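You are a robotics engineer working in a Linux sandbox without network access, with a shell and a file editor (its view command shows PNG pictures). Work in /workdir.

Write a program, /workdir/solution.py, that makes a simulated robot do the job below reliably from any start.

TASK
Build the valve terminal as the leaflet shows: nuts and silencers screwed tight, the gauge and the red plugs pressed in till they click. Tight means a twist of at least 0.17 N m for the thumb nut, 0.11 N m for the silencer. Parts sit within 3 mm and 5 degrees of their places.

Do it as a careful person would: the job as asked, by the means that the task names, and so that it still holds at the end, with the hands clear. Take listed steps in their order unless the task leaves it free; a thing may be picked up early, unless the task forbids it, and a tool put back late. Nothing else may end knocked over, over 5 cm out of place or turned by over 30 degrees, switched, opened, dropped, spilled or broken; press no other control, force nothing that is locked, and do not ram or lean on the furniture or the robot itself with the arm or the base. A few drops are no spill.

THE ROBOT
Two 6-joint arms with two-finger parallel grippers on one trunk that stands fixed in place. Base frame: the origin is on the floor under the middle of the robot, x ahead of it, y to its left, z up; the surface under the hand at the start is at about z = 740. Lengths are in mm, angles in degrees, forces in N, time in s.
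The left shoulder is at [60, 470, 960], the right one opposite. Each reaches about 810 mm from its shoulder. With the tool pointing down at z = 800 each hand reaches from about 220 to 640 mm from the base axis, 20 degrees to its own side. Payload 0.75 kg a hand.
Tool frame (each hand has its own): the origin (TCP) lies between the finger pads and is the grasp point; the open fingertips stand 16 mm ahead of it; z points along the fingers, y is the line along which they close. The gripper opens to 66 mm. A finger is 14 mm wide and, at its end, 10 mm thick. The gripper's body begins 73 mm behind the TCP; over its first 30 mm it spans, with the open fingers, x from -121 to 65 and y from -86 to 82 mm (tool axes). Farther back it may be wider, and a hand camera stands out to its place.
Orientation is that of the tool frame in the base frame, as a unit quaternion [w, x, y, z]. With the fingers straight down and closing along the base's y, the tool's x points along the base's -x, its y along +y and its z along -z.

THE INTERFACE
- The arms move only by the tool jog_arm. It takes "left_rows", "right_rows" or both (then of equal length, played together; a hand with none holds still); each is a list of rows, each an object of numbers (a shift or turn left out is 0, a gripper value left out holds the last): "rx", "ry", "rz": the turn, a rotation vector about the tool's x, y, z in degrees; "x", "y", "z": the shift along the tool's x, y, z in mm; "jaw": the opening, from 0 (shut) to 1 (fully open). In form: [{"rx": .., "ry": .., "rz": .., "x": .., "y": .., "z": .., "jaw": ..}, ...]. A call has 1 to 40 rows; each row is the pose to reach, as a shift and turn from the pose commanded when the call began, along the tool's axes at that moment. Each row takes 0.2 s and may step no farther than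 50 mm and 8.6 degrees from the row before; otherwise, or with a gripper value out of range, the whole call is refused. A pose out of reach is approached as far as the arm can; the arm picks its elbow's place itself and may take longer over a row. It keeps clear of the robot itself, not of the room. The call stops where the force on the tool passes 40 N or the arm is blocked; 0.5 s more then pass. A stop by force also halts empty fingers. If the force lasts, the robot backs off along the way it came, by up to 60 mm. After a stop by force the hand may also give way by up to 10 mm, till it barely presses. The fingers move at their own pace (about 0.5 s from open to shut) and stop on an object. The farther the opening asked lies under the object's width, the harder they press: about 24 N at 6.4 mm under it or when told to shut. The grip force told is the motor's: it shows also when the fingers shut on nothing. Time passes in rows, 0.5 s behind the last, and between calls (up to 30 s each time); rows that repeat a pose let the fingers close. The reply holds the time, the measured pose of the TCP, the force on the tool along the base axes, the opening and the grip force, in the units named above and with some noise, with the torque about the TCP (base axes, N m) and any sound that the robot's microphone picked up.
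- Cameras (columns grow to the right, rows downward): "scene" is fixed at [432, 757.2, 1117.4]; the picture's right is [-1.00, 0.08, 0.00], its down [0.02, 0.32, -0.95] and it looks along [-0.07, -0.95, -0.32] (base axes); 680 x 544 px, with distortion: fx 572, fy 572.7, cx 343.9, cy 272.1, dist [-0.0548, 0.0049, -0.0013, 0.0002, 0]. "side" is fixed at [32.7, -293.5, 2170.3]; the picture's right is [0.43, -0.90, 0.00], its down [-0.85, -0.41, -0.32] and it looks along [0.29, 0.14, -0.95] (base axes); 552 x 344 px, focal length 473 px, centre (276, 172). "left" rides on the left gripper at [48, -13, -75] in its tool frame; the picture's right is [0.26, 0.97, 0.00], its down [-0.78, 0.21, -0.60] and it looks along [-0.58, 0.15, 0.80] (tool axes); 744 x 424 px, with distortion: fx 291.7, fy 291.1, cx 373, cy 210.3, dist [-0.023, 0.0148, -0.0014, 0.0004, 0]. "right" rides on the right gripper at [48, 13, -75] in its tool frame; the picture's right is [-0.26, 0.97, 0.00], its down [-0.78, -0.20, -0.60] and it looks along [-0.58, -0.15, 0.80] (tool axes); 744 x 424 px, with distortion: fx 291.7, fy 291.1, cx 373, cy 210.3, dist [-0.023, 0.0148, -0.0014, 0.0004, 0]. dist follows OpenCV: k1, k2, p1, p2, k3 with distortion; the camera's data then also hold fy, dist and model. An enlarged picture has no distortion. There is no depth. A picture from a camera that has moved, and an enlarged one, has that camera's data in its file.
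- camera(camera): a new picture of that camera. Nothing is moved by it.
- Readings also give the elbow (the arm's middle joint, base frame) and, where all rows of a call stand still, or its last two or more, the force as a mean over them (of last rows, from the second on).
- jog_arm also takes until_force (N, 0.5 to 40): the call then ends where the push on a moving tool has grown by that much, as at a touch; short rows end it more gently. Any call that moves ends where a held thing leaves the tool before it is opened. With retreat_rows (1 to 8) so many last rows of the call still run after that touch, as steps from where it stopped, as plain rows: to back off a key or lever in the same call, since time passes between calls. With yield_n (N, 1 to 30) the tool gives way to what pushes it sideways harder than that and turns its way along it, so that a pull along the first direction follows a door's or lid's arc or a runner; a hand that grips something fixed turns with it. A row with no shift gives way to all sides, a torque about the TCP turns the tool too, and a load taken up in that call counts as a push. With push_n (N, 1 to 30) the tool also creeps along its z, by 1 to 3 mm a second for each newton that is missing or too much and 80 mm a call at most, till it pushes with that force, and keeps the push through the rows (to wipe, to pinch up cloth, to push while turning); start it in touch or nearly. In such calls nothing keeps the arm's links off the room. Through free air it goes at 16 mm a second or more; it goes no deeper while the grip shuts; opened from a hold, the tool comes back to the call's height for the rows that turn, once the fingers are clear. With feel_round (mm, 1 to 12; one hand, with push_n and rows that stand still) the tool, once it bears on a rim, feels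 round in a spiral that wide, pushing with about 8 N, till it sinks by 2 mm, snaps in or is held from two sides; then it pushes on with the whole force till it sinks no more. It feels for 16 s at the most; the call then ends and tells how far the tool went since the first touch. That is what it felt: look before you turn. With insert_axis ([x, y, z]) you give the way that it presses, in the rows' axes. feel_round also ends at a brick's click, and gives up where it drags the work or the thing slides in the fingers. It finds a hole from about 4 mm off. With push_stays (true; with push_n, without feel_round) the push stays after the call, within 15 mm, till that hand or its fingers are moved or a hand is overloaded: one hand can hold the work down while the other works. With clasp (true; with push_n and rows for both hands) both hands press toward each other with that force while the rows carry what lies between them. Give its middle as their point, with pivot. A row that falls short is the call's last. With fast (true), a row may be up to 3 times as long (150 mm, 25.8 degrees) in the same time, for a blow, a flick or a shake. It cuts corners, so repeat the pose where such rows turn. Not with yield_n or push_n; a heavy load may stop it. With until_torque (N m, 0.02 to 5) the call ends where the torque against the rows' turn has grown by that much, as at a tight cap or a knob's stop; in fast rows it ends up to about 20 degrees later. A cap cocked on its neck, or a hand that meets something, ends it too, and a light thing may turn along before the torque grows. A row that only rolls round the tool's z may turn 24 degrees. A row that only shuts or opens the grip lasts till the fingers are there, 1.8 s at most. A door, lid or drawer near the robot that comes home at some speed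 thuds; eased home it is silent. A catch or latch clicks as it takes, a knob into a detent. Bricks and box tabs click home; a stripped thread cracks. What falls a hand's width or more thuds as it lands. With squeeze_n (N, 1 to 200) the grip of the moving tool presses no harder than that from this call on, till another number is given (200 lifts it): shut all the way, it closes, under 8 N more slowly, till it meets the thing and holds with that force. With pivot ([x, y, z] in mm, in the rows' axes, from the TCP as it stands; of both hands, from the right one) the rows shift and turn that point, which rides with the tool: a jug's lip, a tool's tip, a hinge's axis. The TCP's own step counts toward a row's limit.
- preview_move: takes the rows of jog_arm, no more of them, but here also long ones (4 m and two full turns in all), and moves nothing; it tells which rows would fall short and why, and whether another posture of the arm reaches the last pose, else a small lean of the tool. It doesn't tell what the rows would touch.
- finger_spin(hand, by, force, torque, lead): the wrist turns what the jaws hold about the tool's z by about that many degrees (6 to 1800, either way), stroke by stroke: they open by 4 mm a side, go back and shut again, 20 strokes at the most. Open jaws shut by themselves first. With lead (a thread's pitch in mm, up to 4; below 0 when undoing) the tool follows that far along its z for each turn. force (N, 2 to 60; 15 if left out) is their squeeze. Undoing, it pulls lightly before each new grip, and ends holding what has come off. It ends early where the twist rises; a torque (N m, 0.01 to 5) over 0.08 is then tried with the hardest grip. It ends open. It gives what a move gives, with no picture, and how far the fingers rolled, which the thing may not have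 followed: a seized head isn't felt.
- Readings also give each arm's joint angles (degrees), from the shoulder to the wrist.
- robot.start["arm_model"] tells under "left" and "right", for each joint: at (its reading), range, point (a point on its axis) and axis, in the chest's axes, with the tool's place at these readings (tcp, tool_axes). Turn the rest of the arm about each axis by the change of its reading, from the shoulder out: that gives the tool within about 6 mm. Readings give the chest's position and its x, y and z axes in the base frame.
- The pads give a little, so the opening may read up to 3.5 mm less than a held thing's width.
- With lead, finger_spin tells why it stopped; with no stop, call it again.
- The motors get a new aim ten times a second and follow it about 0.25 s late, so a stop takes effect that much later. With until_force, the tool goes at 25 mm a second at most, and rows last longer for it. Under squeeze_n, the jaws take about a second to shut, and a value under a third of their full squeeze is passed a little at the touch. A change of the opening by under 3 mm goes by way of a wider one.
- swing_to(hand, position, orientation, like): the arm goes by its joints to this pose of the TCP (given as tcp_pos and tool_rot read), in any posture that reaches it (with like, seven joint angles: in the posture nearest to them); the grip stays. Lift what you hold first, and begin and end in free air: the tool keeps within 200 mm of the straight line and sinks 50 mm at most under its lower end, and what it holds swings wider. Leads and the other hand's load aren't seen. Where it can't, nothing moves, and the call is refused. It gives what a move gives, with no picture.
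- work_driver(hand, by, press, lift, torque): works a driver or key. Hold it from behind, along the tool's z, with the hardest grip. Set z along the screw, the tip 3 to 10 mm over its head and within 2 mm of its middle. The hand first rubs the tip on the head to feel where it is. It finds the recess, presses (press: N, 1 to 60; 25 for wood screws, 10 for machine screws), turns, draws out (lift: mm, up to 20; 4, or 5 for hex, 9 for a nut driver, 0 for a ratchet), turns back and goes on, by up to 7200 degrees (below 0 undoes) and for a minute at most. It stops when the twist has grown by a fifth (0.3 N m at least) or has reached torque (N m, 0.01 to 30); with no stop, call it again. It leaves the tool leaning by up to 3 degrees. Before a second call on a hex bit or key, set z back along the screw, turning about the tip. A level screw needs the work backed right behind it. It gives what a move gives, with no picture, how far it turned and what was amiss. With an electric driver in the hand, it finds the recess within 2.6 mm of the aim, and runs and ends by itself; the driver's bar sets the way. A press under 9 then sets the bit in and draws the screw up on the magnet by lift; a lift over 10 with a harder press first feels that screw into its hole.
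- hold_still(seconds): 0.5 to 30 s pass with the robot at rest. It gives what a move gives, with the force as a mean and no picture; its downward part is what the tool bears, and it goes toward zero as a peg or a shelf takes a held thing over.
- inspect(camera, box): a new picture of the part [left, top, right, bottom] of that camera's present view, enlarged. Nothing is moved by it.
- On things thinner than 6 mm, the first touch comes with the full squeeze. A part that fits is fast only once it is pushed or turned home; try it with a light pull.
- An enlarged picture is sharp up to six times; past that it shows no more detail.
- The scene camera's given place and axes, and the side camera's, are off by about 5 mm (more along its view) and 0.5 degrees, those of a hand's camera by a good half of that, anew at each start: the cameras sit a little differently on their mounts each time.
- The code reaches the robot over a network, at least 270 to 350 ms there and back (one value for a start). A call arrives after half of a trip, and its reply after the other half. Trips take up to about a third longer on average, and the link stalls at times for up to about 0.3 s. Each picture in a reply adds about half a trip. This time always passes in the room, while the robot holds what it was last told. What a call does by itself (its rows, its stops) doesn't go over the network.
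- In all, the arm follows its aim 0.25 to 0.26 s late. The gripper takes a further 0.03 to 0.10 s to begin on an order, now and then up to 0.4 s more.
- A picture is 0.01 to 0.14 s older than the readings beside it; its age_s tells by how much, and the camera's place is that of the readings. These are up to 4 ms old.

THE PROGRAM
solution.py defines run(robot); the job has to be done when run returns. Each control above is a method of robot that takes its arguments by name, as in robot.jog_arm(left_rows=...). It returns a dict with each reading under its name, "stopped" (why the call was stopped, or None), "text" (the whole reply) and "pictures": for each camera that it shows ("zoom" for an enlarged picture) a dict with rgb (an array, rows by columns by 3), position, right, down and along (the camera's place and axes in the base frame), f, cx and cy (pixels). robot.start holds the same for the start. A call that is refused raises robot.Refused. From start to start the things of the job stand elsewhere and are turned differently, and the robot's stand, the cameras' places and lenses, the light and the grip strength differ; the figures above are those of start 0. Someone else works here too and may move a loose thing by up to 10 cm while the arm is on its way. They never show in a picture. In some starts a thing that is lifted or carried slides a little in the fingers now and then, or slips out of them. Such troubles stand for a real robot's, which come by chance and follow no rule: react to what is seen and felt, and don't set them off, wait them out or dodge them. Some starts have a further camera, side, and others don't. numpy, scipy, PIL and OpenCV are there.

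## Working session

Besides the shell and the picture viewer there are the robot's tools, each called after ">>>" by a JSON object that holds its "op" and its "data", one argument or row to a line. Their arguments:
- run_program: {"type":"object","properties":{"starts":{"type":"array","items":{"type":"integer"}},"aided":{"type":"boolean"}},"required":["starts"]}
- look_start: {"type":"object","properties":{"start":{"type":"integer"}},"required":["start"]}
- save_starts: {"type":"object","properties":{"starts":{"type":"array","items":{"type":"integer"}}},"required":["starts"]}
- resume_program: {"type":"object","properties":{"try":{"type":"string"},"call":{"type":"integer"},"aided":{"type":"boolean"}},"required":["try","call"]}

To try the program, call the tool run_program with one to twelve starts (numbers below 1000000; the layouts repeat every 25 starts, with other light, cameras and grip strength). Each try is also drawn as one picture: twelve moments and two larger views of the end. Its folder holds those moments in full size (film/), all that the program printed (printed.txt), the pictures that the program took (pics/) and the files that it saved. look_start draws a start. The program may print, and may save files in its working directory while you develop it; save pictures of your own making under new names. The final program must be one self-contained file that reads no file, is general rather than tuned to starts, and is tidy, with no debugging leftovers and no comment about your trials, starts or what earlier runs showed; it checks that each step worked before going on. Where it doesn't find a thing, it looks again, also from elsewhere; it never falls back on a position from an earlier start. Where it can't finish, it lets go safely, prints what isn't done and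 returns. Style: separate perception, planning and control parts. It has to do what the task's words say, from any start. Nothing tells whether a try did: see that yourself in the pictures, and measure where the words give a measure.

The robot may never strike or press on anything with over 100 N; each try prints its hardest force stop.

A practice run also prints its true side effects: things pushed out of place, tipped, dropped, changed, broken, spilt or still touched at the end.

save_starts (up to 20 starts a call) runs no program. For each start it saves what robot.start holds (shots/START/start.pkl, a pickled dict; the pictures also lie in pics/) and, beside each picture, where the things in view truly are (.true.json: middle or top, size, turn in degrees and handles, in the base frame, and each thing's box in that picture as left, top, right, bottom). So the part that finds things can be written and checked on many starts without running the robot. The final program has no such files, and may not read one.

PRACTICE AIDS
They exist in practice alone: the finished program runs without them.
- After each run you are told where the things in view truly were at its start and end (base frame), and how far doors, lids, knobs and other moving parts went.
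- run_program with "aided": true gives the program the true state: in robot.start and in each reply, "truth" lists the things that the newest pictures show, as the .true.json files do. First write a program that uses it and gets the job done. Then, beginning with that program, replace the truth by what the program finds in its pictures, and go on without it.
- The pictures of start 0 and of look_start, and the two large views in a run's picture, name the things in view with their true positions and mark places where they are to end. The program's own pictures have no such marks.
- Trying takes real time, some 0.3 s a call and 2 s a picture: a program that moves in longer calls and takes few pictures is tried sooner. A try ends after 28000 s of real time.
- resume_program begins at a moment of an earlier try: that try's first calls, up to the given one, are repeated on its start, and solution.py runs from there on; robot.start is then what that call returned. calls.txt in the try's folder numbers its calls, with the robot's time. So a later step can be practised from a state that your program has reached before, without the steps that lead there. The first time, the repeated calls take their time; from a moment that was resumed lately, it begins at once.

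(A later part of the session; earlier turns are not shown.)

```bash
cd /workdir && cat src/50_plan.py; cat exp/dev.py mk
```

```text
# ======================================================================================
# Planning: clear ways for the hands
# ======================================================================================

FINGER_POINTS = skin(FINGER_ENDS + finger_solids(0), 8)
HOUSING_POINTS = np.concatenate([lattice(box, 22) for box in HOUSING] + [lattice(WRIST, 46)])


def finger_points(opening):
    return FINGER_POINTS + np.outer(np.sign(FINGER_POINTS[:, 1]), Y) * opening / 2


class Terrain:
    """Maps of how high things stand, seen from above, with their outlines widened by three margins."""

    TIGHT, NEAR, WIDE = 1.0, 6.0, 13.0
    CORNER, SIZE = np.array([100, -900]), np.array([950, 1500])

    def __init__(self, bodies):
        pieces = [apply(body.frame, np.r_[solid.bottom, solid.top])
                  for body in bodies + [Body(DECK, np.eye(4))] for solid in body.shape.solids if not solid.painted]
        self.maps = {margin: np.full(self.SIZE[::-1], TABLE_TOP, np.float32)
                     for margin in (self.TIGHT, self.NEAR, self.WIDE)}
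        for corners in sorted(pieces, key=lambda corners: corners[:, 2].max()):
            outline = cv2.convexHull(np.round(corners[:, :2] - self.CORNER).astype(np.int32))
            for margin, heights in self.maps.items():
                cv2.fillConvexPoly(heights, outline, corners[:, 2].max())
                cv2.polylines(heights, [outline], True, corners[:, 2].max(), int(2 * margin))

    def height(self, points, margin):
        x, y = (np.clip(points[..., axis] + (0.5 - self.CORNER[axis]), 0, self.SIZE[axis] - 1).astype(int)
                for axis in (0, 1))
        return self.maps[margin][y, x]

    def gap(self, points, margin):
        """How high above the terrain the lowest point of each set stays."""
        return np.min(points[..., 2] - self.height(points, margin), axis=-1)

    def lift(self, points):
        """How far each set of points must rise to pass over all that is known, and over any part that has been moved."""
        return 24 - np.minimum(self.gap(points, self.WIDE), points[..., 2].min(-1) - TABLE_TOP - 36)

    def crowding(self, tools, opening, give=0.0):
        """A cost for each pose of a hand that comes down from above; infinite where it would touch something."""
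        costs = np.full(len(tools), np.inf)
        for first in range(0, len(tools), 2000):
            chosen = np.arange(first, min(first + 2000, len(tools)))
            chosen = chosen[self.gap(apply(tools[chosen], HOUSING_POINTS), self.WIDE) > 6 - give]
            fingers = apply(tools[chosen], finger_points(opening))
            costs[chosen] = np.where(self.gap(fingers, self.TIGHT) > -give,
                                     np.clip((2.5 - self.gap(fingers, self.NEAR)) / 6, 0, 1), np.inf)
        return costs

    def free_rolls(self, tool, opening, most):
        """The first and last of the longest run of rolls, up to `most` either way, in which the hand touches nothing."""
        rolls = span(most, 3)
        is_free = np.isfinite(self.crowding(tool @ yawed(rolls), opening))
        runs = [run[free] for run, free in zip(*(np.split(values, np.nonzero(~is_free)[0]) for values in (rolls, is_free)))]
        longest = max(runs, key=len)
        return (longest[0], longest[-1]) if len(longest) else (0.0, 0.0)


def route(terrain, linkage, start, goal, points):
    """Poses of the tool from one set of joint angles to another, lifted so that `points` of it stay clear."""
    count = int(np.abs((goal - start) * [2, 2, 2, 1, 1, 0.7]).max() / 5) + 2
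    tools = np.array([linkage.forward(joints) for joints in np.linspace(start, goal, count)])
    floor = uniform_filter1d(maximum_filter1d(tools[:, 2, 3] + terrain.lift(apply(tools, points)), 9), 7)
    return raised(tools, np.maximum(floor - tools[:, 2, 3], 0))


def within_reach(calibration, hand, tool, pivot, leans, elbow):
    """The pose, leaned about the pivot toward the shoulder by the first of these angles that bends the elbow so far."""
    sideways = unit(np.cross(pivot - calibration.linkages[hand].shoulder, Z))
    tools = pose(pivot) @ turned(sideways, leans) @ moved(tool, -pivot)
    return next((tool for tool in tools if calibration.joints_for(hand, tool)[2] > elbow), tools[-1])


def view_pose(calibration, hand, target, distance, yaw, tilt):
    """A pose of the hand in which its camera sees the target above the fingers."""
    tool = hand_pose((0, 0, 0), yaw if hand == "right" else -yaw, tilt)
    tool = moved(tool, target - apply(tool @ calibration.mount(hand), distance * unit(np.array([0, -0.4, 1]))))
    return within_reach(calibration, hand, tool, target, np.arange(0, 45, 5), 35)


# ======================================================================================
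# Planning: grasps, and where to set a part down when no one grasp brings it to its seat
# ======================================================================================

@dataclass
class Grasp:
    """The tool's pose in a part's frame, and the part's width between the fingers."""
    tool: np.ndarray
    width: float

    @property
    def is_upright(self):
        return self.tool[2, 2] < -np.cos(np.radians(5))


@dataclass
class Pick:
    """How to take a part: the hand, its pose and its opening on the way down, and how the part will sit in it."""
    hand: str
    tool: np.ndarray
    opening: float
    grasp: Grasp
    cost: float

    def is_like(self, other):
        return other is not None and self.hand == other.hand and angle_between(self.tool[:3, 0], other.tool[:3, 0]) < 35


@functools.cache
def grasps_of(kind):
    """All grasps that keep the part off the housing: the tool's poses, the widths, and a cost that favours a deep hold."""
    tools, widths, costs = [], [], []
    for pinch in kind.pinches:
        closing = pose(rotation=turn_between(Y, pinch.axis))
        across = kind.is_round and pinch.axis[2] == 0
        flips = yawed(np.arange(0, 360, 15)) @ closing if across else closing @ yawed([0, 180])
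        extra = np.hypot(*pinch.point[:2]) / 10 + 2 * (kind.is_round and not across)
        for overlap, cost in ((10.0, 0.0), (5.5, 0.2), (3.6, 0.45), (1.7, 0.9), (0.2, 1.6)):
            leans = turned(Y, np.arange(0, 360, 7.5)) @ pose((0, 0, overlap - FINGERTIP))
            more = (pose(pinch.point) @ flips[:, None] @ leans).reshape(-1, 4, 4)
            tools.append(more)
            widths += [pinch.width] * len(more)
            costs += [cost + extra] * len(more)
    tools, outline = np.concatenate(tools), skin(kind.shape.solids, 12)
    in_tool = apply(np.linalg.inv(tools), outline)
    is_clear = ~np.any([np.all((in_tool > box.bottom[0] - 8) & (in_tool < box.top[2] + 8), axis=2).any(1)
                        for box in HOUSING], axis=0)
    return tools[is_clear], np.array(widths)[is_clear], np.array(costs)[is_clear]


def strain(joints, tools):
    """A cost for each posture: a stretched arm and a slanting hand are less exact."""
    _, shoulder, elbow, forearm, pitch, roll = np.abs(np.moveaxis(joints, -1, 0))
    slant = np.degrees(np.arccos(np.clip(-tools[..., 2, 2], -1, 1)))
    cost = (np.maximum(75 - elbow, 0) / 30) ** 2 + (slant / 45) ** 2 + (forearm / 90) ** 2 + (roll / 330) ** 2
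    cost += np.maximum(shoulder - 64, 0) ** 2 / 10
    possible = (shoulder < 69.2) & (elbow > 26) & (elbow < 155) & (forearm < 90) & (abs(pitch - 66) < 50) & (roll < 160)
    return np.where(possible, cost, np.inf)


class Plan:
    """The cheapest chain of picks and placings that brings a loose part to its step's seat.

    `places` are the poses in which the part may be let go, the seats first, and `to_go` is what it costs from there.
    Without a step, any free place will do that lies away from the part `away_from`."""

    MOST_STOPS = 5
    STOP_COST = 2.5
    SEAT_WEIGHT = 3.0
    SLANTED_SCREW_COST = 0.9
    FAILURE_COST = 2.0
    PICK_ROOM, SEAT_ROOM = 16.0, 8.0

    def __init__(self, world, part, step, away_from=None):
        self.part, self.step, self.kind, self.away_from = part, step, part.kind, away_from
        self.calibration, self.station, self.failed_picks = world.calibration, world.station, world.failed_picks
        self.terrain = Terrain(world.bodies(without=part))
        self.grasps, self.widths, self.grasp_costs = grasps_of(self.kind)
        self._link_places()

    def correct(self, frame):
        """Takes note of the part's true pose; one that turns out not to stand upright needs more kinds of stop."""
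        was_upright, self.part.frame = self.part.is_upright, frame
        if was_upright and not self.part.is_upright:
            self._link_places()

    def _link_places(self):
        seats, step = np.zeros((0, 4, 4)), self.step
        if step is not None:
            seats = self.station @ step.seat @ yawed(np.arange(0, 360, self.kind.alike or 15))
        self.seats = len(seats)
        self.places = np.concatenate([seats, self._stops(self.station)])
        self.to_go = np.where((np.arange(len(self.places)) < self.seats) | (step is None), 0.0, np.inf)
        costs = self._place_costs(self.grasps, self.widths) + self.grasp_costs / 2
        for _ in range(self.MOST_STOPS + 1):
            self.onward = np.min(costs + self.to_go[:, None], axis=1)
            self.to_go = np.minimum(self.to_go, self.STOP_COST + np.min(costs + self.onward[:, None], axis=(0, 2)))

    def _stops(self, station):
        """Free poses on the mat, at spots that are handy for the left hand, for the right one and for both.

        A part that has to be stood up also gets spots with room for a slanting hand."""
        spots = apply(station, grid(np.arange(MAT_X[0] + 45, 300, 15), np.arange(-520, MAT_Y[1] - 60, 15),
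                                    [-MANIFOLD_HEIGHT]))
        room = np.concatenate([circle(radius, 0) for radius in np.arange(5, min(self.kind.shape.radius, 25) + 18, 10)])
        spots = spots[self.terrain.gap(spots[:, None] + room, Terrain.WIDE) > -2]
        if self.away_from is not None:
            spots = spots[np.linalg.norm(spots - self.away_from.frame[:3, 3], axis=1) > self.away_from.kind.shape.radius + 90]
        left, right = (np.linalg.norm((spots - linkage.shoulder)[:, :2], axis=1)
                       for linkage in self.calibration.linkages.values())
        detour = np.linalg.norm(spots - station[:3, 3], axis=1) / 4
        rankings = [np.abs(left - 430) + detour, np.abs(right - 430) + detour, np.maximum(left, right)]
        if not self.part.is_upright:
            around = np.concatenate([circle(radius, 0) for radius in (40, 70, 100, 130)])
            clutter = np.mean(self.terrain.height(spots[:, None] + around, Terrain.WIDE) > TABLE_TOP + 8, axis=1)
            rankings += [np.abs(reach - 480) + 1000 * clutter for reach in (left, right)]
        rests = [rest for rest in self.kind.rests() if rest[2, 2] > self.part.frame[2, 2] - 0.45]
        frames = (yawed(np.arange(0, 360, 30))[:, None] @ rests).reshape(-1, 4, 4)
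        outline, stops = skin(self.kind.shape.solids, 12), []
        for awkwardness in rankings:
            taken = []
            for spot in spots[np.argsort(awkwardness)]:
                if all(np.linalg.norm(spot - other) > 55 for other in taken):
                    points = apply(moved(frames, spot), outline)
                    on_mat = apply(inverse(station), points)[..., 0].min(1) > MAT_X[0] - 0.25 * self.kind.shape.radius
                    free = on_mat & (self.terrain.height(points, Terrain.WIDE).max(1) < spot[2] + 2)
                    stops += list(moved(frames[free], spot))
                    taken += [spot] * int(free.any())
                    if len(taken) == 2:
                        break
        return np.reshape(stops, (-1, 4, 4))

    def _costs(self, frames, grasps, openings, slant, give=0.0, approach=0.0):
        """Costs by hand, frame and grasp of the hand coming there from `approach` above, slanting by at most so much."""
        costs = np.full((len(HANDS), len(frames), len(grasps)), np.inf)
        upright = frames[:, 2, :3] @ grasps[:, :3, 2].T < -np.cos(np.radians(slant))
        level = np.abs(frames[:, 2, :3] @ grasps[:, :3, 1].T) < 0.13 + 0.1 * give
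        for opening in np.unique(openings):
            frame, grasp = np.nonzero(upright & level & (openings == opening))
            tools = frames[frame] @ grasps[grasp]
            strains = np.max([[strain(self.calibration.joints_for(hand, raised(tools, height)), tools) for hand in HANDS]
                              for height in {0.0, approach}], axis=0)
            reached = np.isfinite(strains).any(0)
            strains[:, reached] += self.terrain.crowding(tools[reached], min(opening, FULL_OPENING), give)
            costs[:, frame, grasp] = strains
        return costs

    def _place_costs(self, grasps, widths, give=0.0):
        stops, step = self._costs(self.places[self.seats:], grasps, widths + self.PICK_ROOM, 58, give), self.step
        if step is None:
            return stops
        seats = self._costs(self.places[:self.seats], grasps, widths + self.SEAT_ROOM, step.slant + 2 * give, give,
                            step.entry + 25)
        if step.thread:
            seats += self.SLANTED_SCREW_COST * np.array([not Grasp(tool, 0).is_upright for tool in grasps])
        return np.concatenate([seats * self.SEAT_WEIGHT, stops], axis=1)

    def _poses_when_held(self):
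        """Where the part may be once the fingers have shut, each with the least opening and a cost.

        A round part on its head is the same at any turn. A long part that is out of reach as it lies is taken
        askew: the closing fingers turn it and rake it in."""
        frame = self.part.frame
        for yaw in range(0, 360, 15) if self.kind.is_round and frame[2, 2] < -0.9 else (0,):
            yield frame @ yawed(yaw), 0.0, 0.0
        if self.kind.is_round or not self.part.is_upright:
            return
        middle, outline = self.part.middle, skin(self.kind.shape.solids, 12)
        narrow = self.kind.pinches[0]
        for size, side, rake in itertools.product((0, 10, 20, 30, 40), (1, -1), (0, 1, -1)):
            sine, cosine = np.sin(np.radians(size)), np.cos(np.radians(size))
            spare = FULL_OPENING / 2 - (narrow.width / 2 + 18 * sine) / cosine - 5
            shift = rake * spare * about(Z, side * size) @ frame[:3, :3] @ narrow.axis
            sweep = pose(middle + np.linspace(0 * Z, shift, 12)) @ yawed(np.linspace(0, side * size, 12)) @ moved(frame, -middle)
            if spare > 0 and self.terrain.gap(apply(sweep[3:], outline), Terrain.NEAR).min() > -3:
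                yield sweep[-1], FULL_OPENING, 1.5 + size / 10 + abs(rake) / 2

    def pick(self, hands_now):
        """The best way to take the part, or None. `hands_now` gives the pose in which each hand is."""
        best = None
        for frame, opening, cost in self._poses_when_held():
            if best is not None and best.cost < cost + 3:
                continue
            openings = np.clip(self.widths + self.PICK_ROOM, opening, FULL_OPENING)
            costs = cost + self._costs(frame[None], self.grasps, openings, 58)[:, 0] + self.onward + self.grasp_costs / 2
            if opening:
                costs[:, self.widths != self.widths[0]] = np.inf
            tools = frame @ self.grasps
            costs += np.radians([turns_from(hands_now[hand], tools) for hand in HANDS]) / 8
            for failed in self.failed_picks:
                is_near = np.linalg.norm(tools[:, :3, 3] - failed[:3, 3], axis=1) < 25
                costs += self.FAILURE_COST * (is_near & (turns_from(failed, tools) < 20))
            index, grasp = np.unravel_index(costs.argmin(), costs.shape)
            if costs[index, grasp] < (np.inf if best is None else best.cost):
                best = Pick(HANDS[index], tools[grasp], openings[grasp], Grasp(self.grasps[grasp], self.widths[grasp]),
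                            costs[index, grasp])
        return best

    def place(self, hand, grasp):
        """Where to bring the part as it is held now, and whether that is its seat; None when nowhere will do."""
        costs = self._place_costs(grasp.tool[None], np.array([grasp.width]), give=1.5)[HANDS.index(hand), :, 0]
        index = np.argmin(costs + np.minimum(self.to_go, 100))
        return (self.places[index], index < self.seats) if np.isfinite(costs[index]) else (None, False)

    def anywhere(self, hand, grasp):
        """A pose low over a free spot for a part that is held in a way in which it can't be stood up."""
        tools = hand_pose(self.places[self.seats:, :3, 3])
        points = np.r_[apply(inverse(grasp.tool), skin(self.kind.shape.solids, 12)), finger_points(grasp.width)]
        rise = -self.terrain.gap(apply(tools, points), Terrain.NEAR)
        tools = raised(tools, rise)
        costs = np.minimum(strain(self.calibration.joints_for(hand, tools), tools), 100) + rise
        return tools[costs.argmin()] @ inverse(grasp.tool)


@dataclass
class Strokes:
    """How a hand screws a part: its pose when the part is home and the wrist unrolled, and its free range of roll."""
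    tool: np.ndarray
    opening: float
    first: float
    last: float

    ROOM, MOST_ROLL = 14.0, 162.0

    @classmethod
    def plan(cls, world, hand, step):
        calibration = world.calibration
        tips = apply(world.station @ step.seat, (0, 0, step.thread.hold))
        tool = within_reach(calibration, hand, hand_pose(tips + FINGERTIP * Z), tips + 4 * Z, np.arange(6), 47)
        tool = tool @ yawed(-calibration.joints_for(hand, tool)[5] * calibration.linkages[hand].sense[5])
        opening, terrain = step.kind.pinches[0].width + cls.ROOM, Terrain(world.bodies(without=step))
        runs = [terrain.free_rolls(raised(tool, -spare), opening + 2.5 * spare, cls.MOST_ROLL) for spare in (2, 1, 0, -2)]
        return cls(tool, opening, *next((run for run in runs if run[1] - run[0] > 60), (-45.0, 45.0)))


# ---- development only ----
import pickle, time, traceback
np.set_printoptions(precision=2, suppress=True, linewidth=200)
NOTES = []
CLOCK = [0, 0.0]
TRUTH = []
TIME_CAP = [1e9]
def note(*a):
    import io
    s = io.StringIO(); print('[%d %.0f]' % tuple(CLOCK), *[round(x, 2) if isinstance(x, float) else x for x in a], file=s); NOTES.append(s.getvalue())
def pack(reply):
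    r = dict(reply)
    if r.get('pictures'):
        r['pictures'] = {k: {**{a: b for a, b in p.items() if a != 'rgb'}, 'png': cv2.imencode('.png', np.ascontiguousarray(p['rgb'][:, :, ::-1]), [cv2.IMWRITE_PNG_COMPRESSION, 1])[1]} for k, p in r['pictures'].items()}
    return r
def unpack(reply):
    r = dict(reply)
    if r.get('pictures'):
        r['pictures'] = {k: {**p, 'rgb': cv2.imdecode(p['png'], 1)[:, :, ::-1]} for k, p in r['pictures'].items()}
    return r
class EndOfLog(BaseException): pass
def load_log(run):
    import glob
    with open(glob.glob('/workdir/runs/%s*/log.pkl' % run)[0], 'rb') as f:
        while True:
            try: x = pickle.load(f)
            except EOFError: return
            if isinstance(x, list): yield from x
            else: yield x
class Recorder:
    """Logs calls; the first `upto` calls are answered from an old log."""
    def __init__(s, robot, old=None, upto=0):
        s.robot, s.old, s.upto, s.n = robot, old, upto, 0
        s.start = unpack(next(old)[2]) if old else robot.start
        s.Refused = robot.Refused if robot else ValueError
        s.file = open('log.pkl', 'wb') if robot else None
        s.write(('start', {}, pack(s.start)))
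    def write(s, entry):
        s.n += 1
        if s.file: pickle.dump(entry, s.file); s.file.flush()
    def __getattr__(s, name):
        def call(**kw):
            n = s.n; CLOCK[0] = n
            if n <= s.upto:
                entry = next(s.old, None)
                if entry is None: raise EndOfLog()
                if entry[0] != name: note('REPLAY DIFFERS', n, name, entry[0]); print(NOTES[-1]); raise EndOfLog()
                s.write(entry); r = entry[2]
                if isinstance(r, str): raise s.Refused(r)
                r = unpack(r)
            else:
                if s.robot is None: raise EndOfLog()
                try: r = getattr(s.robot, name)(**kw)
                except s.Refused as e:
                    s.write((name, kw, str(e))); note('REFUSED', name, e); raise
                s.write((name, kw, pack(r)))
            if 'time' in r: CLOCK[1] = r['time']
            if name == 'camera': TRUTH[:] = r.get('truth') or []
            if name == 'inspect': TRUTH.extend(r.get('truth') or [])
            if CLOCK[1] > TIME_CAP[0]: print('time cap'); raise EndOfLog()
            extra = [l for l in r.get('text', '').split('\n') if l and not l.startswith(('time', 'left_', 'right_', 'chest', 'left joints allow', 'right joints allow', 'truth', 'stops so far'))]
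            if extra and name not in ('camera', 'inspect'): note('TEXT', name, ' | '.join(extra)[:400])
            return r
        return call
REPLAY = None
def dev_run(robot, job):
    old, upto = (load_log(REPLAY[0]), REPLAY[1]) if REPLAY else (None, 0)
    rec = Recorder(robot, old, upto)
    try: job(rec)
    except EndOfLog: pass
    except Exception: note(traceback.format_exc()); print(traceback.format_exc()[-400:])
    finally:
        note('CPU', time.process_time())
        if robot is not None: open('notes.txt', 'w').write(''.join(NOTES))
    return rec
DEV_STOP = True
DRAW = None
SHAPE_NAMES = {id(MANIFOLD): 'manifold', **{id(k.shape): k.name for k in KINDS}}
def draw(pic, bodies, others, up):
    im = pic.rgb[:, :, ::-1].copy()
    for i, b in enumerate(bodies):
        s = sample_edges(pic, b, bodies[:i] + bodies[i + 1:] + others, up, 3, 1)
        for p, c in zip(s.pixels, s.contrast):
            q = np.round(p).astype(int); im[q[1], q[0]] = (0, 255, 255) if np.linalg.norm(c) > 10 else (255, 0, 255)
    return im
def note_fit(eye, shape, guess, fit, others):
    note('fit', SHAPE_NAMES[id(shape)], fit.support, fit.samples, pose_twist(inverse(guess) @ fit.frame))
    if DRAW and DRAW[0] <= CLOCK[0] <= DRAW[1]:
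        for k, pic in enumerate(eye.pictures):
            cv2.imwrite('/workdir/tmp/v/%04d_%d_%s_%d.png' % (CLOCK[0], len(NOTES), SHAPE_NAMES[id(shape)].split()[0], k), draw(pic, [Body(shape, fit.frame)], others, inverse(eye.camera)[:3, 2]))
def note_truth(tag, kind, frame, eye):
    names = {BAR: 'clamp bar', NUT: 'thumb nut', SILENCER: 'silencer', PLUG: 'blanking plug', GAUGE: 'pressure gauge', BLANK: 'blanking block'}
    items = [t for t in TRUTH if t['name'] == names.get(kind, 'solenoid valve')]
    if frame is None: note('truth', tag, kind.name, 'unseen', [(t['centre'], t['yaw'], t['tilt']) for t in items][:3])
    elif items:
        middle = apply(frame, kind.shape.middle); t = min(items, key=lambda t: np.linalg.norm(middle - t['centre']))
        note('truth', tag, eye.hand, kind.name, middle - t['centre'], 'yaw', wrap(heading(frame[:, 0]) - t['yaw'] - 90), 'tilt', angle_between(frame[:3, 2], Z), t['tilt'], t['centre'], t['yaw'])
#!/bin/bash
# mk [extra files] : builds a development solution.py
cd /workdir; cat src/[1-8]*.py exp/dev.py exp/main.py "$@" > solution.py; python3 -m py_compile solution.py
```

```bash
cd /workdir && cat src/70_skills.py src/80_job.py
```

```text
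# ======================================================================================
# Control: what one hand does with its camera's help
# ======================================================================================

class Hand:
    """`part` is what the hand carries, by `grasp`; meanwhile it is not among the world's loose parts."""

    PARKING = {"left": hand_pose((330, 420, 1030)), "right": hand_pose((330, -480, 1030))}
    SEAT_VIEWS = ((200, 45, 22), (200, 10, 15), (210, 80, 10))
    OFFSETS = ((0, 0), (0, 0), (0.9, 0), (-0.9, 0), (0, 0.9), (0, -0.9))
    BAR_OFFSETS = ((0, 0), (0, 0), (0, 2), (0, -2), (0, 4), (0, -4), (0.9, 1), (-0.9, -1), (-0.9, 3), (0.9, -3))
    PUSHES = (12.0, 20.0)
    FIRST_STROKE = 150.0

    def __init__(self, robot, name, world):
        self.name, self.world = name, world
        self.arm = Arm(robot, name, world.calibration)
        self.eye = Eye(robot, self.arm, world)
        self.part, self.grasp = None, None

    @property
    def load(self):
        return Body(self.part.kind.shape, self.arm.tool @ inverse(self.grasp.tool))

    @property
    def tip(self):
        """The held part's foot in the tool's frame."""
        return inverse(self.grasp.tool)[:3, 3]

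    @property
    def lever(self):
        return 0.0 if self.part.kind.is_round else self.part.kind.shape.radius * 0.7

    def _outline(self, opening):
        points = [finger_points(opening), HOUSING_POINTS]
        if self.part is not None:
            points.append(apply(inverse(self.grasp.tool), skin(self.part.kind.shape.solids, 10)))
        return np.concatenate(points)

    def move_to(self, tool, opening=None, stay_clear=False):
        """Goes to the pose over all that is known, or to a clear pose straight above it."""
        arm, offsets = self.arm, self.world.calibration.offsets(self.name)
        terrain = Terrain(self.world.bodies())
        points = self._outline(max(arm.opening, opening or 0))
        if stay_clear:
            tool = raised(tool, max(terrain.lift(apply(tool, points)), 0))
        arm.travel(route(terrain, arm.linkage, arm.joints + offsets, arm.joints_for(tool) + offsets, points),
                   tool, opening)

    def rise(self):
        self.move_to(raised(self.arm.tool, 30), stay_clear=True)

    def park(self):
        if np.linalg.norm(self.arm.miss(self.PARKING[self.name])[:3]) > 60:
            self.move_to(self.PARKING[self.name])

    def look_at(self, part, pick):
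        """Where the part lies, as seen on the way to that pick, or without one from anywhere near."""
        tool = (pick.tool @ pose((0, 0, -60)) if pick else
                view_pose(self.world.calibration, self.name, part.middle, *self.SEAT_VIEWS[0]))
        self.move_to(tool, FULL_OPENING, stay_clear=True)
        frame = self.eye.loose_part(part)
        if frame is None:
            raise Trouble(f"the {part.kind.name} is not where it was")
        return frame

    def reach(self, tool, opening):
        """Brings the open fingers to that pose from above."""
        above = 6 - Terrain(self.world.bodies()).gap(apply(tool, finger_points(opening)), Terrain.WIDE)
        self.move_to(raised(tool, above), opening)
        self.lower(tool, above)

    def lower(self, tool, above):
        """Lowers the open fingers to the pose from so far above it, and once more if they come to rest amiss."""
        arm = self.arm
        for _ in range(3):
            arm.arrive(raised(tool, above))
            if arm.descend(tool, give=6) > 4:
                raise Trouble(f"the {self.name} fingers met something on their way down")
            arm.relax()
            note("lowered", arm.miss(tool))
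            if abs(arm.height_over(tool)) < 2.5 and arm.aside_of(tool) < 3:
                return

    def pick_up(self, part, pick, tool):
        """Shuts the fingers on the part with the hand at `tool`, lifts it and sees how it is held."""
        arm = self.arm
        self.world.failed_picks.append(tool)
        self.reach(tool, pick.opening)
        miss = inverse(tool) @ arm.tool
        arm.grip(0)
        note("gripped", arm.opening, pick.grasp.width, pose_twist(miss))
        if not -4.5 < arm.opening - pick.grasp.width < (9 if pick.opening == FULL_OPENING else 2.5):
            arm.grip(pick.opening)
            raise Trouble(f"the fingers did not shut on the {part.kind.name} as they should")
        self.world.failed_picks.pop()
        self.world.loose.remove(part)
        self.part, self.grasp = part, Grasp(pick.grasp.tool @ pose(miss[:3, 3] * [1, 0, 1]), pick.grasp.width)
        self.rise()
        self.eye.shoot_load(self.load)
        self._confirm_grasp()

    def _renew_grasp(self):
        """Takes the grasp from the last pictures; returns whether they show the part in the fingers."""
        frame = self.eye.held_part(self.part.kind, self.load.frame) if self.arm.opening > self.grasp.width - 5 else None
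        if frame is not None:
            note("held", pose_twist(inverse(self.grasp.tool) @ inverse(frame) @ self.arm.tool))
            self.grasp = Grasp(inverse(frame) @ self.arm.tool, self.grasp.width)
        return frame is not None

    def _confirm_grasp(self):
        if not self._renew_grasp():
            raise Trouble(f"the {self.part.kind.name} does not show in the fingers")

    def let_go(self, room, relax=True):
        """Takes the load off what the fingers hold, opens them by that much and rises clear."""
        if relax:
            self.arm.relax()
        self.arm.grip(self.arm.opening + 1 + room)
        self.rise()

    def set_down(self, frame):
        """Lowers the held part onto a free spot till it touches; from higher up when it can't be seen well."""
        self.move_to(frame @ self.grasp.tool, stay_clear=True)
        self.eye.shoot_load(self.load)
        doubt = 5 if self._renew_grasp() else 15
        tool = frame @ self.grasp.tool
        self.move_to(raised(tool, 2 * doubt + 4))
        self.arm.arrive(raised(tool, 2 * doubt), self.tip)
        note("set down", self.arm.descend(tool, self.tip, self.lever, to=-doubt, give=1.5))
        self.part.frame = self.load.frame
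        self.world.loose.append(self.part)
        self.part = None
        self.let_go(Plan.PICK_ROOM)

    def get_free(self):
        """Puts aside what the hand carries, and leaves it open and clear of all."""
        if self.part is not None and self.arm.opening > 4:
            self.rise()
            plan = Plan(self.world, self.part, None)
            frame, _ = plan.place(self.name, self.grasp)
            self.set_down(plan.anywhere(self.name, self.grasp) if frame is None else frame)
        self.part = None
        if self.arm.is_squeezing:
            self.let_go(Plan.SEAT_ROOM)

    def install(self, step, seat):
        """Brings the held part into that pose in the station, or onto its thread there, and lets go."""
        enter = {"set": self._set, "press": self._press, "screw": self._start_thread}[step.fixing]
        can_turn = step.thread is not None and self.grasp.is_upright
        if can_turn:
            strokes = Strokes.plan(self.world, self.name, step)
            roll = self.arm.roll_for(self.world.station @ seat @ self.grasp.tool)
            seat = seat @ yawed(roll - max(min(roll, strokes.last - self.FIRST_STROKE), strokes.first))
        for offset in self.BAR_OFFSETS if step is BAR_STEP else self.OFFSETS:
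            if enter(step, self._line_up(step, moved(seat, (*offset, 0)))):
                break
        else:
            raise Trouble(f"the {step.kind.name} does not go in")
        axis, self.part = self.load.frame, None
        self.world.seated[step] = step.start_height
        if can_turn:
            angle = min(strokes.last - self.arm.roll, self.FIRST_STROKE)
            self.arm.lean()
            self.arm.swivel(pose(axis[:3, 3]), -angle)
            self.world.seated[step] -= step.thread.pitch * angle / 360
            note("first stroke", angle, strokes.first, strokes.last, self.arm.twist)
        self.let_go(Plan.SEAT_ROOM, relax=step.fixing != "press")
        if step.fixing == "press" and self.arm.has_clicked:
            self.world.fast.add(step)

    def _line_up(self, step, seat):
        """Brings the part close over the way into its seat; returns the hand's pose at which it would be home."""
        arm = self.arm
        self.move_to(raised(self.world.station @ seat @ self.grasp.tool, step.entry), stay_clear=True)
        station = self.eye.station_past(self.load)
        self._confirm_grasp()
        tool = station @ seat @ self.grasp.tool
        arm.arrive(raised(tool, arm.height_over(tool, self.tip) - 4), self.tip)
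        arm.descend(tool, self.tip, self.lever, to=step.entry + 7)
        return self.eye.station_past(self.load) @ seat @ self.grasp.tool

    def _set(self, step, tool):
        """Lowers the part onto its pins or studs and lets them guide it home; returns whether it went all the way."""
        arm = self.arm
        height = arm.descend(tool, self.tip, self.lever, to=step.entry - 4, give=3)
        note("set", height, arm.miss(tool, self.tip))
        if height > step.entry - 2.5:
            return False
        tool = moved(tool, -arm.miss(tool, self.tip)[:3] * [1, 1, 0])
        for give in (4, 12):
            height = arm.descend(tool, self.tip, self.lever, to=-2, give=give)
            note("set on", height, arm.miss(tool, self.tip))
            if height < 2.5:
                return True
        return False

    def _press(self, step, tool):
        """Presses the part into its port; returns whether it clicked."""
        self.arm.heard = ""
        height = self.arm.descend(tool, self.tip, self.lever, to=step.entry - 3, give=1.5)
        note("press", height, self.arm.miss(tool, self.tip))
        for force in self.PUSHES:
            if not self.arm.has_clicked:
                self.arm.feel_in(force)
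                note("pressed", force, self.arm.miss(tool, self.tip), self.arm.heard)
        return self.arm.has_clicked

    def _start_thread(self, step, tool):
        """Lowers the part till it bears on its thread; returns whether it got there."""
        length = step.thread.length
        height = self.arm.descend(tool, self.tip, self.lever, to=length - 1, give=2)
        note("thread", height, self.arm.miss(tool, self.tip))
        highest = length + 0.4 * (step.entry - length)
        if height > highest and self.arm.feel_in(self.PUSHES[0]):
            highest = length + 3.5
        note("felt", highest, self.arm.miss(tool, self.tip))
        return self.arm.height_over(tool, self.tip) < highest and self.arm.aside_of(tool, self.tip) < 5

    def check_seat(self, step):
        """Looks at the step's seat, from elsewhere too if need be, and notes in the world what is there."""
        world, sightings = self.world, []
        world.expect_seated(step)
        for view in self.SEAT_VIEWS:
            target = apply(world.station @ step.seat, (0, 0, 20))
            self.move_to(view_pose(world.calibration, self.name, target, *view), FULL_OPENING, stay_clear=True)
            offset = self.eye.seated_part(step)
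            note("check", step, world.seated[step], None if offset is None else pose_twist(offset))
            if offset is not None and step.sits_right(offset) and (step.fixing != "press" or step in world.fast):
                world.see_height(step, offset[2, 3])
                return
            sightings += [] if offset is None else [offset]
        if step not in world.fast or len(sightings) > 1:
            world.unseat(step, sightings[-1] if sightings else None)


# ======================================================================================
# Control: screwing
# ======================================================================================

class Screwing:
    """Turns a part that sits on its thread, stroke by stroke, and counts the turns to know its height."""

    RESISTANCE = 0.1
    SNUG, TO_SPARE = 0.12, 0.08
    WAITING_HEIGHT, EASED_HEIGHT = 0.7, 0.33

    def __init__(self, hand, step):
        self.hand, self.arm, self.world, self.step = hand, hand.arm, hand.world, step
        self.strokes = Strokes.plan(self.world, hand.name, step)
        self.height = self.world.seated[step]
        self.per_mm = 360 / step.thread.pitch
        self.has_hold = False

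    @contextlib.contextmanager
    def _counting(self):
        begin = self.arm.roll
        try:
            yield
        finally:
            self.height -= (self.arm.roll - begin) / self.per_mm
            self.world.seated[self.step] = max(self.height, 0.0)

    def _take_hold(self, roll):
        """Shuts the fingers on the part anew, with the wrist at that roll."""
        arm, strokes = self.arm, self.strokes
        tool = raised(strokes.tool, self.world.seated[self.step]) @ yawed(roll)
        if self.has_hold:
            arm.relax()
            arm.grip(strokes.opening)
            arm.swing(arm.resting_aim(arm.joints_for(tool)))
            note("back", arm.miss(tool), arm.twist)
            if not -1.5 < arm.height_over(tool) < 2.5 or arm.aside_of(tool) > 2.5:
                self.hand.lower(tool, 9)
        else:
            self.hand.reach(tool, strokes.opening)
        arm.grip(0)
        note("hold", arm.miss(tool), arm.opening)
        self.has_hold = True
        if not -4 < arm.opening - self.step.kind.pinches[0].width < 2:
            raise Trouble(f"the fingers did not shut on {self.step} as they should")
        if self.height > self.step.thread.length - 1:
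            arm.lean()

    def _make_room(self, angle):
        """Takes a new hold unless the present one can be turned onward by that angle."""
        if not self.has_hold or self.strokes.last - self.arm.roll < angle:
            self._take_hold(self.strokes.first)

    def _turn_down(self, to):
        """Turns the part down to that height, slowly near its seat; returns whether it resisted before."""
        while (self.height - to) * self.per_mm > 10:
            self._make_room(20)
            free = (self.height - 0.5) * self.per_mm
            most, pace = (free, 22) if free > 30 else (225, 6)
            angle = min(most, (self.height - to) * self.per_mm, self.strokes.last - self.arm.roll)
            with self._counting():
                resisted = self.arm.spin(angle, pace, self.RESISTANCE)
            note("spin", angle, pace, resisted, self.height, self.arm.twist, self.arm.miss(raised(self.strokes.tool, self.height))[:3], self.arm.opening)
            if resisted:
                return True
        return False

    def _wrench(self, twist):
        """Turns on in small steps till the part has twice held that twist; returns the twists that it held."""
        self._make_room(42)
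        twists = np.zeros(0)
        with self._counting():
            while len(twists) < 7 and np.sum(twists > twist) < 2:
                twists = np.r_[twists, self.arm.wrench(6)]
        note("wrench", twists, self.arm.friction, self.height, self.arm.miss(raised(self.strokes.tool, self.height))[:3], self.arm.opening, self.arm.heard)
        self.arm.relax()
        return twists

    def _drive(self, to, twist, to_spare=0.0):
        """Turns the part down to that height or till it holds that twist; returns whether it held it."""
        slips = 0
        while slips < 3 and self._turn_down(to):
            twists = self._wrench(twist + to_spare)
            if np.sum(twists > twist + to_spare / (1 + slips)) >= 2:
                return True
            slips += np.median(twists) > 0.5 * twist
        return False

    def _ease(self, to):
        """Turns the part back up to that height."""
        while (angle := (to - self.height) * self.per_mm) > 10:
            if not self.has_hold or self.arm.roll - self.strokes.first < 20:
                self._take_hold(min(self.strokes.first + angle + 5, self.strokes.last))
            with self._counting():
                self.arm.spin(max(-angle, self.strokes.first - self.arm.roll), 12)
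            note("eased", self.height)

    def tighten(self):
        """Turns the part home; returns whether it then held the twist that counts as tight."""
        is_tight = self._drive(-2.0, self.step.thread.twist, self.TO_SPARE)
        self.world.seated[self.step] = 0.0
        return is_tight

    def run_near(self):
        """Turns the part down till it stands a little above its seat."""
        self._drive(self.WAITING_HEIGHT, self.SNUG)

    def run_home_and_ease(self):
        """Turns the part home and a little way back."""
        self._drive(-2.0, self.SNUG)
        self._ease(self.height + self.EASED_HEIGHT + np.clip(-self.height, 0, 0.3))

    def loosen(self):
        self._ease(self.height + self.step.thread.pitch)


# ======================================================================================
# The job
# ======================================================================================

class NoGrasp(Trouble):
    """No hand can get at a part."""


class Job:
    """`doubtful` are the seats to look at after a trouble, and `is_stale` tells that loose parts may have moved."""

    STATION_VIEWS = ((340, 20, 0), (240, 70, 10), (230, -30, -10), (230, 45, 30), (200, 110, 0),
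                     (300, -10, 15), (280, 90, -10), (260, 0, -15), (320, 45, 10))
    TABLE_VIEWS = {"left": ((350, 150, 0, -20), (400, 150, 0, -10), (450, 300, -30, -20)),
                   "right": ((250, 0, 0, -10), (400, -225, 60, -10), (400, -300, 0, -20), (400, -375, 60, -20),
                             (500, -375, 60, -20), (350, -525, 0, -20))}
    VIEW_CHANGES = ((0, 0, 0, 0), (-30, 40, -45, 12), (30, -40, 40, 8))
    ATTEMPTS = 12

    def __init__(self, robot):
        self.world = World(Calibration(robot.start))
        self.hands = {name: Hand(robot, name, self.world) for name in HANDS}
        self.doubtful = []
        self.is_stale = True

    def _use(self, name):
        """That hand, once the other is out of its way."""
        for hand in self.hands.values():
            if hand.name != name:
                hand.park()
        return self.hands[name]

    def _use_nearer(self, point):
        return self._use(min(HANDS, key=lambda name: np.linalg.norm(self.hands[name].arm.linkage.shoulder - point)))

    def _use_for(self, step):
        return self._use_nearer((self.world.station @ step.seat)[:3, 3])

    def _calibrate(self):
        """Finds the station, and from several views of it learns where each hand truly is."""
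        calibration = self.world.calibration
        for hand in self.hands.values():
            hand.arm.swing(hand.arm.joints_for(Hand.PARKING[hand.name]))
        for name in HANDS[::-1]:
            hand = self._use(name)
            for view in self.STATION_VIEWS:
                target = apply(self.world.station, (-30 if calibration.sightings else -60, 0, 0))
                hand.move_to(view_pose(calibration, name, target, *view), FULL_OPENING)
                hand.eye.shoot()
                hand.eye.station()
                if calibration.knows(name) == 5:
                    break
            if calibration.knows(name) < 3:
                raise Trouble(f"the {name} camera does not find the manifold")
        note("calibration", calibration.values.reshape(5, 6))

    def _survey(self, kind):
        """Looks the table over, and again from elsewhere while no part of that kind is found."""
        for change in self.VIEW_CHANGES:
            views = []
            for name, places in self.TABLE_VIEWS.items():
                hand = self._use(name)
                for x, y, yaw, tilt in np.add(places, change):
                    hand.move_to(hand_pose((x, y, 1010), yaw, tilt), FULL_OPENING)
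                    views.append(hand.eye.view())
            self.world.take_stock(views)
            note("stock", [(part.kind.name, *part.middle.round().tolist()) for part in self.world.loose])
            if self.world.loose_of(kind):
                self.is_stale = False
                return
        raise Trouble(f"no {kind.name} is to be seen")

    def _best_pick(self, plan):
        return plan.pick({name: hand.arm.tool for name, hand in self.hands.items()})

    def _take(self, plan):
        """Looks at the plan's part from near by and picks it up; returns the hand that holds it."""
        part, pick, sunk = plan.part, self._best_pick(plan), 0.0
        for _ in range(3):
            frame = (self._use(pick.hand) if pick else self._use_nearer(part.middle)).look_at(part, pick)
            sunk = min(0.0, part.kind.shape.lowest(frame) - TABLE_TOP)
            note("seen", part.kind.name, pose_twist(inverse(part.frame) @ frame), sunk)
            plan.correct(raised(frame, -sunk))
            before, pick = pick, self._best_pick(plan)
            if pick is None or pick.is_like(before):
                break
        if pick is None:
            raise NoGrasp(f"the {part.kind.name} can't be grasped where it lies")
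        note("pick", pick.hand, pick.cost, pose_twist(pick.grasp.tool), pick.grasp.width, pick.opening, pick.tool[:3, 3], pick.tool[:3, 2])
        hand = self._use(pick.hand)
        hand.pick_up(part, pick, raised(pick.tool, sunk))
        return hand

    def _bring(self, plan):
        """Moves the plan's part to where the plan ends, by way of stops if need be."""
        for _ in range(Plan.MOST_STOPS + 2):
            hand = self._take(plan)
            frame, is_seat = plan.place(hand.name, hand.grasp)
            if frame is None:
                raise Trouble(f"there is no place for the {plan.kind.name} as it is held")
            if is_seat:
                self.doubtful = [plan.step] + ([] if BAR_STEP in self.world.seated else list(self.world.seated))
                hand.install(plan.step, inverse(plan.station) @ frame)
                return self._check(plan.step, hand)
            hand.set_down(frame)
            if plan.step is None:
                return
        raise Trouble(f"the {plan.kind.name} does not come to its seat")

    def _fill(self, step):
        """Brings the handiest part into the step's seat; a neighbour that bars all grasps is first put aside."""
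        world = self.world
        if not world.astray(step) and (self.is_stale or not world.loose_of(step.kind)):
            self._survey(step.kind)
        plans = [Plan(world, part, step) for part in world.astray(step) or world.loose_of(step.kind)]
        plan = min(plans, key=lambda plan: getattr(self._best_pick(plan), "cost", np.inf))
        try:
            self._bring(plan)
        except NoGrasp:
            neighbours = world.neighbours(plan.part)
            if not neighbours:
                raise
            obstacles = (other for other in neighbours if self._best_pick(Plan(world.lacking(other), plan.part, step)))
            self._bring(Plan(world, next(obstacles, neighbours[0]), None, away_from=plan.part))
            self._bring(Plan(world, plan.part, step))
        note("DONE", step)

    def _check(self, step, hand=None):
        """Makes sure by a look that the step's part sits right."""
        (hand or self._use_for(step)).check_seat(step)
        if step not in self.world.seated:
            self.doubtful = [other for other in self.doubtful if other is not step]
            raise Trouble(f"{step} does not sit right")
        self.doubtful = []

    def _turn(self, step, work):
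        """Does one piece of screwing on the step's part, lets go and looks at it; returns what the work does."""
        hand, self.doubtful = self._use_for(step), [step]
        result = work(Screwing(hand, step))
        hand.let_go(Strokes.ROOM)
        self._check(step, hand)
        return result

    def _tighten(self, step):
        world = self.world
        if step in world.turned_home:
            return
        is_tight = self._turn(step, Screwing.tighten)
        if world.seated[step] > 0:
            if step is NUT_STEPS[-1]:
                world.turned_home.discard(NUT_STEPS[0])
                world.fast.discard(NUT_STEPS[0])
                self._turn(NUT_STEPS[0], Screwing.loosen)
            raise Trouble(f"{step} has not come down to its seat")
        world.turned_home.add(step)
        if is_tight:
            world.fast.add(step)
        note("TIGHT", step, is_tight)

    def _clamp(self):
        """Tightens the nuts only when both are nearly home, since one alone would lever the bar up."""
        first, second = NUT_STEPS
        if first not in self.world.turned_home:
            for _ in range(3):
                if self.world.seated[first] > Screwing.WAITING_HEIGHT + 0.5:
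                    self._turn(first, Screwing.run_near)
            self._turn(second, Screwing.run_home_and_ease)
        self._tighten(first)
        self._tighten(second)

    def _complete(self, step):
        """Does what is left to do of the step."""
        if step not in self.world.seated:
            self._fill(step)
        if step is NUT_STEPS[-1]:
            self._clamp()
        elif step in SILENCER_STEPS:
            self._tighten(step)

    def _review(self):
        """After a trouble: empties the hands, and finds out what is in the seats that they have been at."""
        self.is_stale = True
        for hand in self.hands.values():
            hand.get_free()
        while self.doubtful:
            self._use_for(self.doubtful[0]).check_seat(self.doubtful[0])
            del self.doubtful[0]

    def _insist(self, step, then_check):
        """Completes all steps up to this one and looks at some earlier ones again, starting afresh after any trouble."""
        for attempt in range(self.ATTEMPTS):
            try:
                if attempt:
                    self._review()
                for due in STEPS[:STEPS.index(step) + 1]:
                    self._complete(due)
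                for earlier in then_check:
                    self._check(earlier)
                return
            except Trouble as trouble:
                print(f"Trouble with {step}: {trouble}.")
                note("TROUBLE", step, trouble)
        raise Trouble(f"{self.ATTEMPTS} attempts at {step} have failed")

    def build(self):
        self._calibrate()
        checks = {VALVE_STEPS[-1]: VALVE_STEPS[:-1], PLUG_STEPS[-1]: [GAUGE_STEP, PLUG_STEPS[0]]}
        for step in STEPS:
            self._insist(step, checks.get(step, ()))

    def finish(self):
        """Leaves the hands empty and clear, and tells what isn't done."""
        for hand in sorted(self.hands.values(), key=lambda hand: hand.part is None):
            for _ in range(3):
                try:
                    hand.get_free()
                    hand.park()
                    break
                except Trouble as trouble:
                    print(f"Trouble while clearing up: {trouble}.")
        for step in STEPS:
            if not self.world.is_done(step):
                print(f"Not done: {step}" + (" is in place but was not found fast." if step in self.world.seated else "."))
        if all(map(self.world.is_done, STEPS)):
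            print("The valve terminal is built.")


def job(robot):
    job = Job(robot)
    try:
        job.build()
    except Trouble as trouble:
        print(f"Stopped: {trouble}.")
    job.finish()
```

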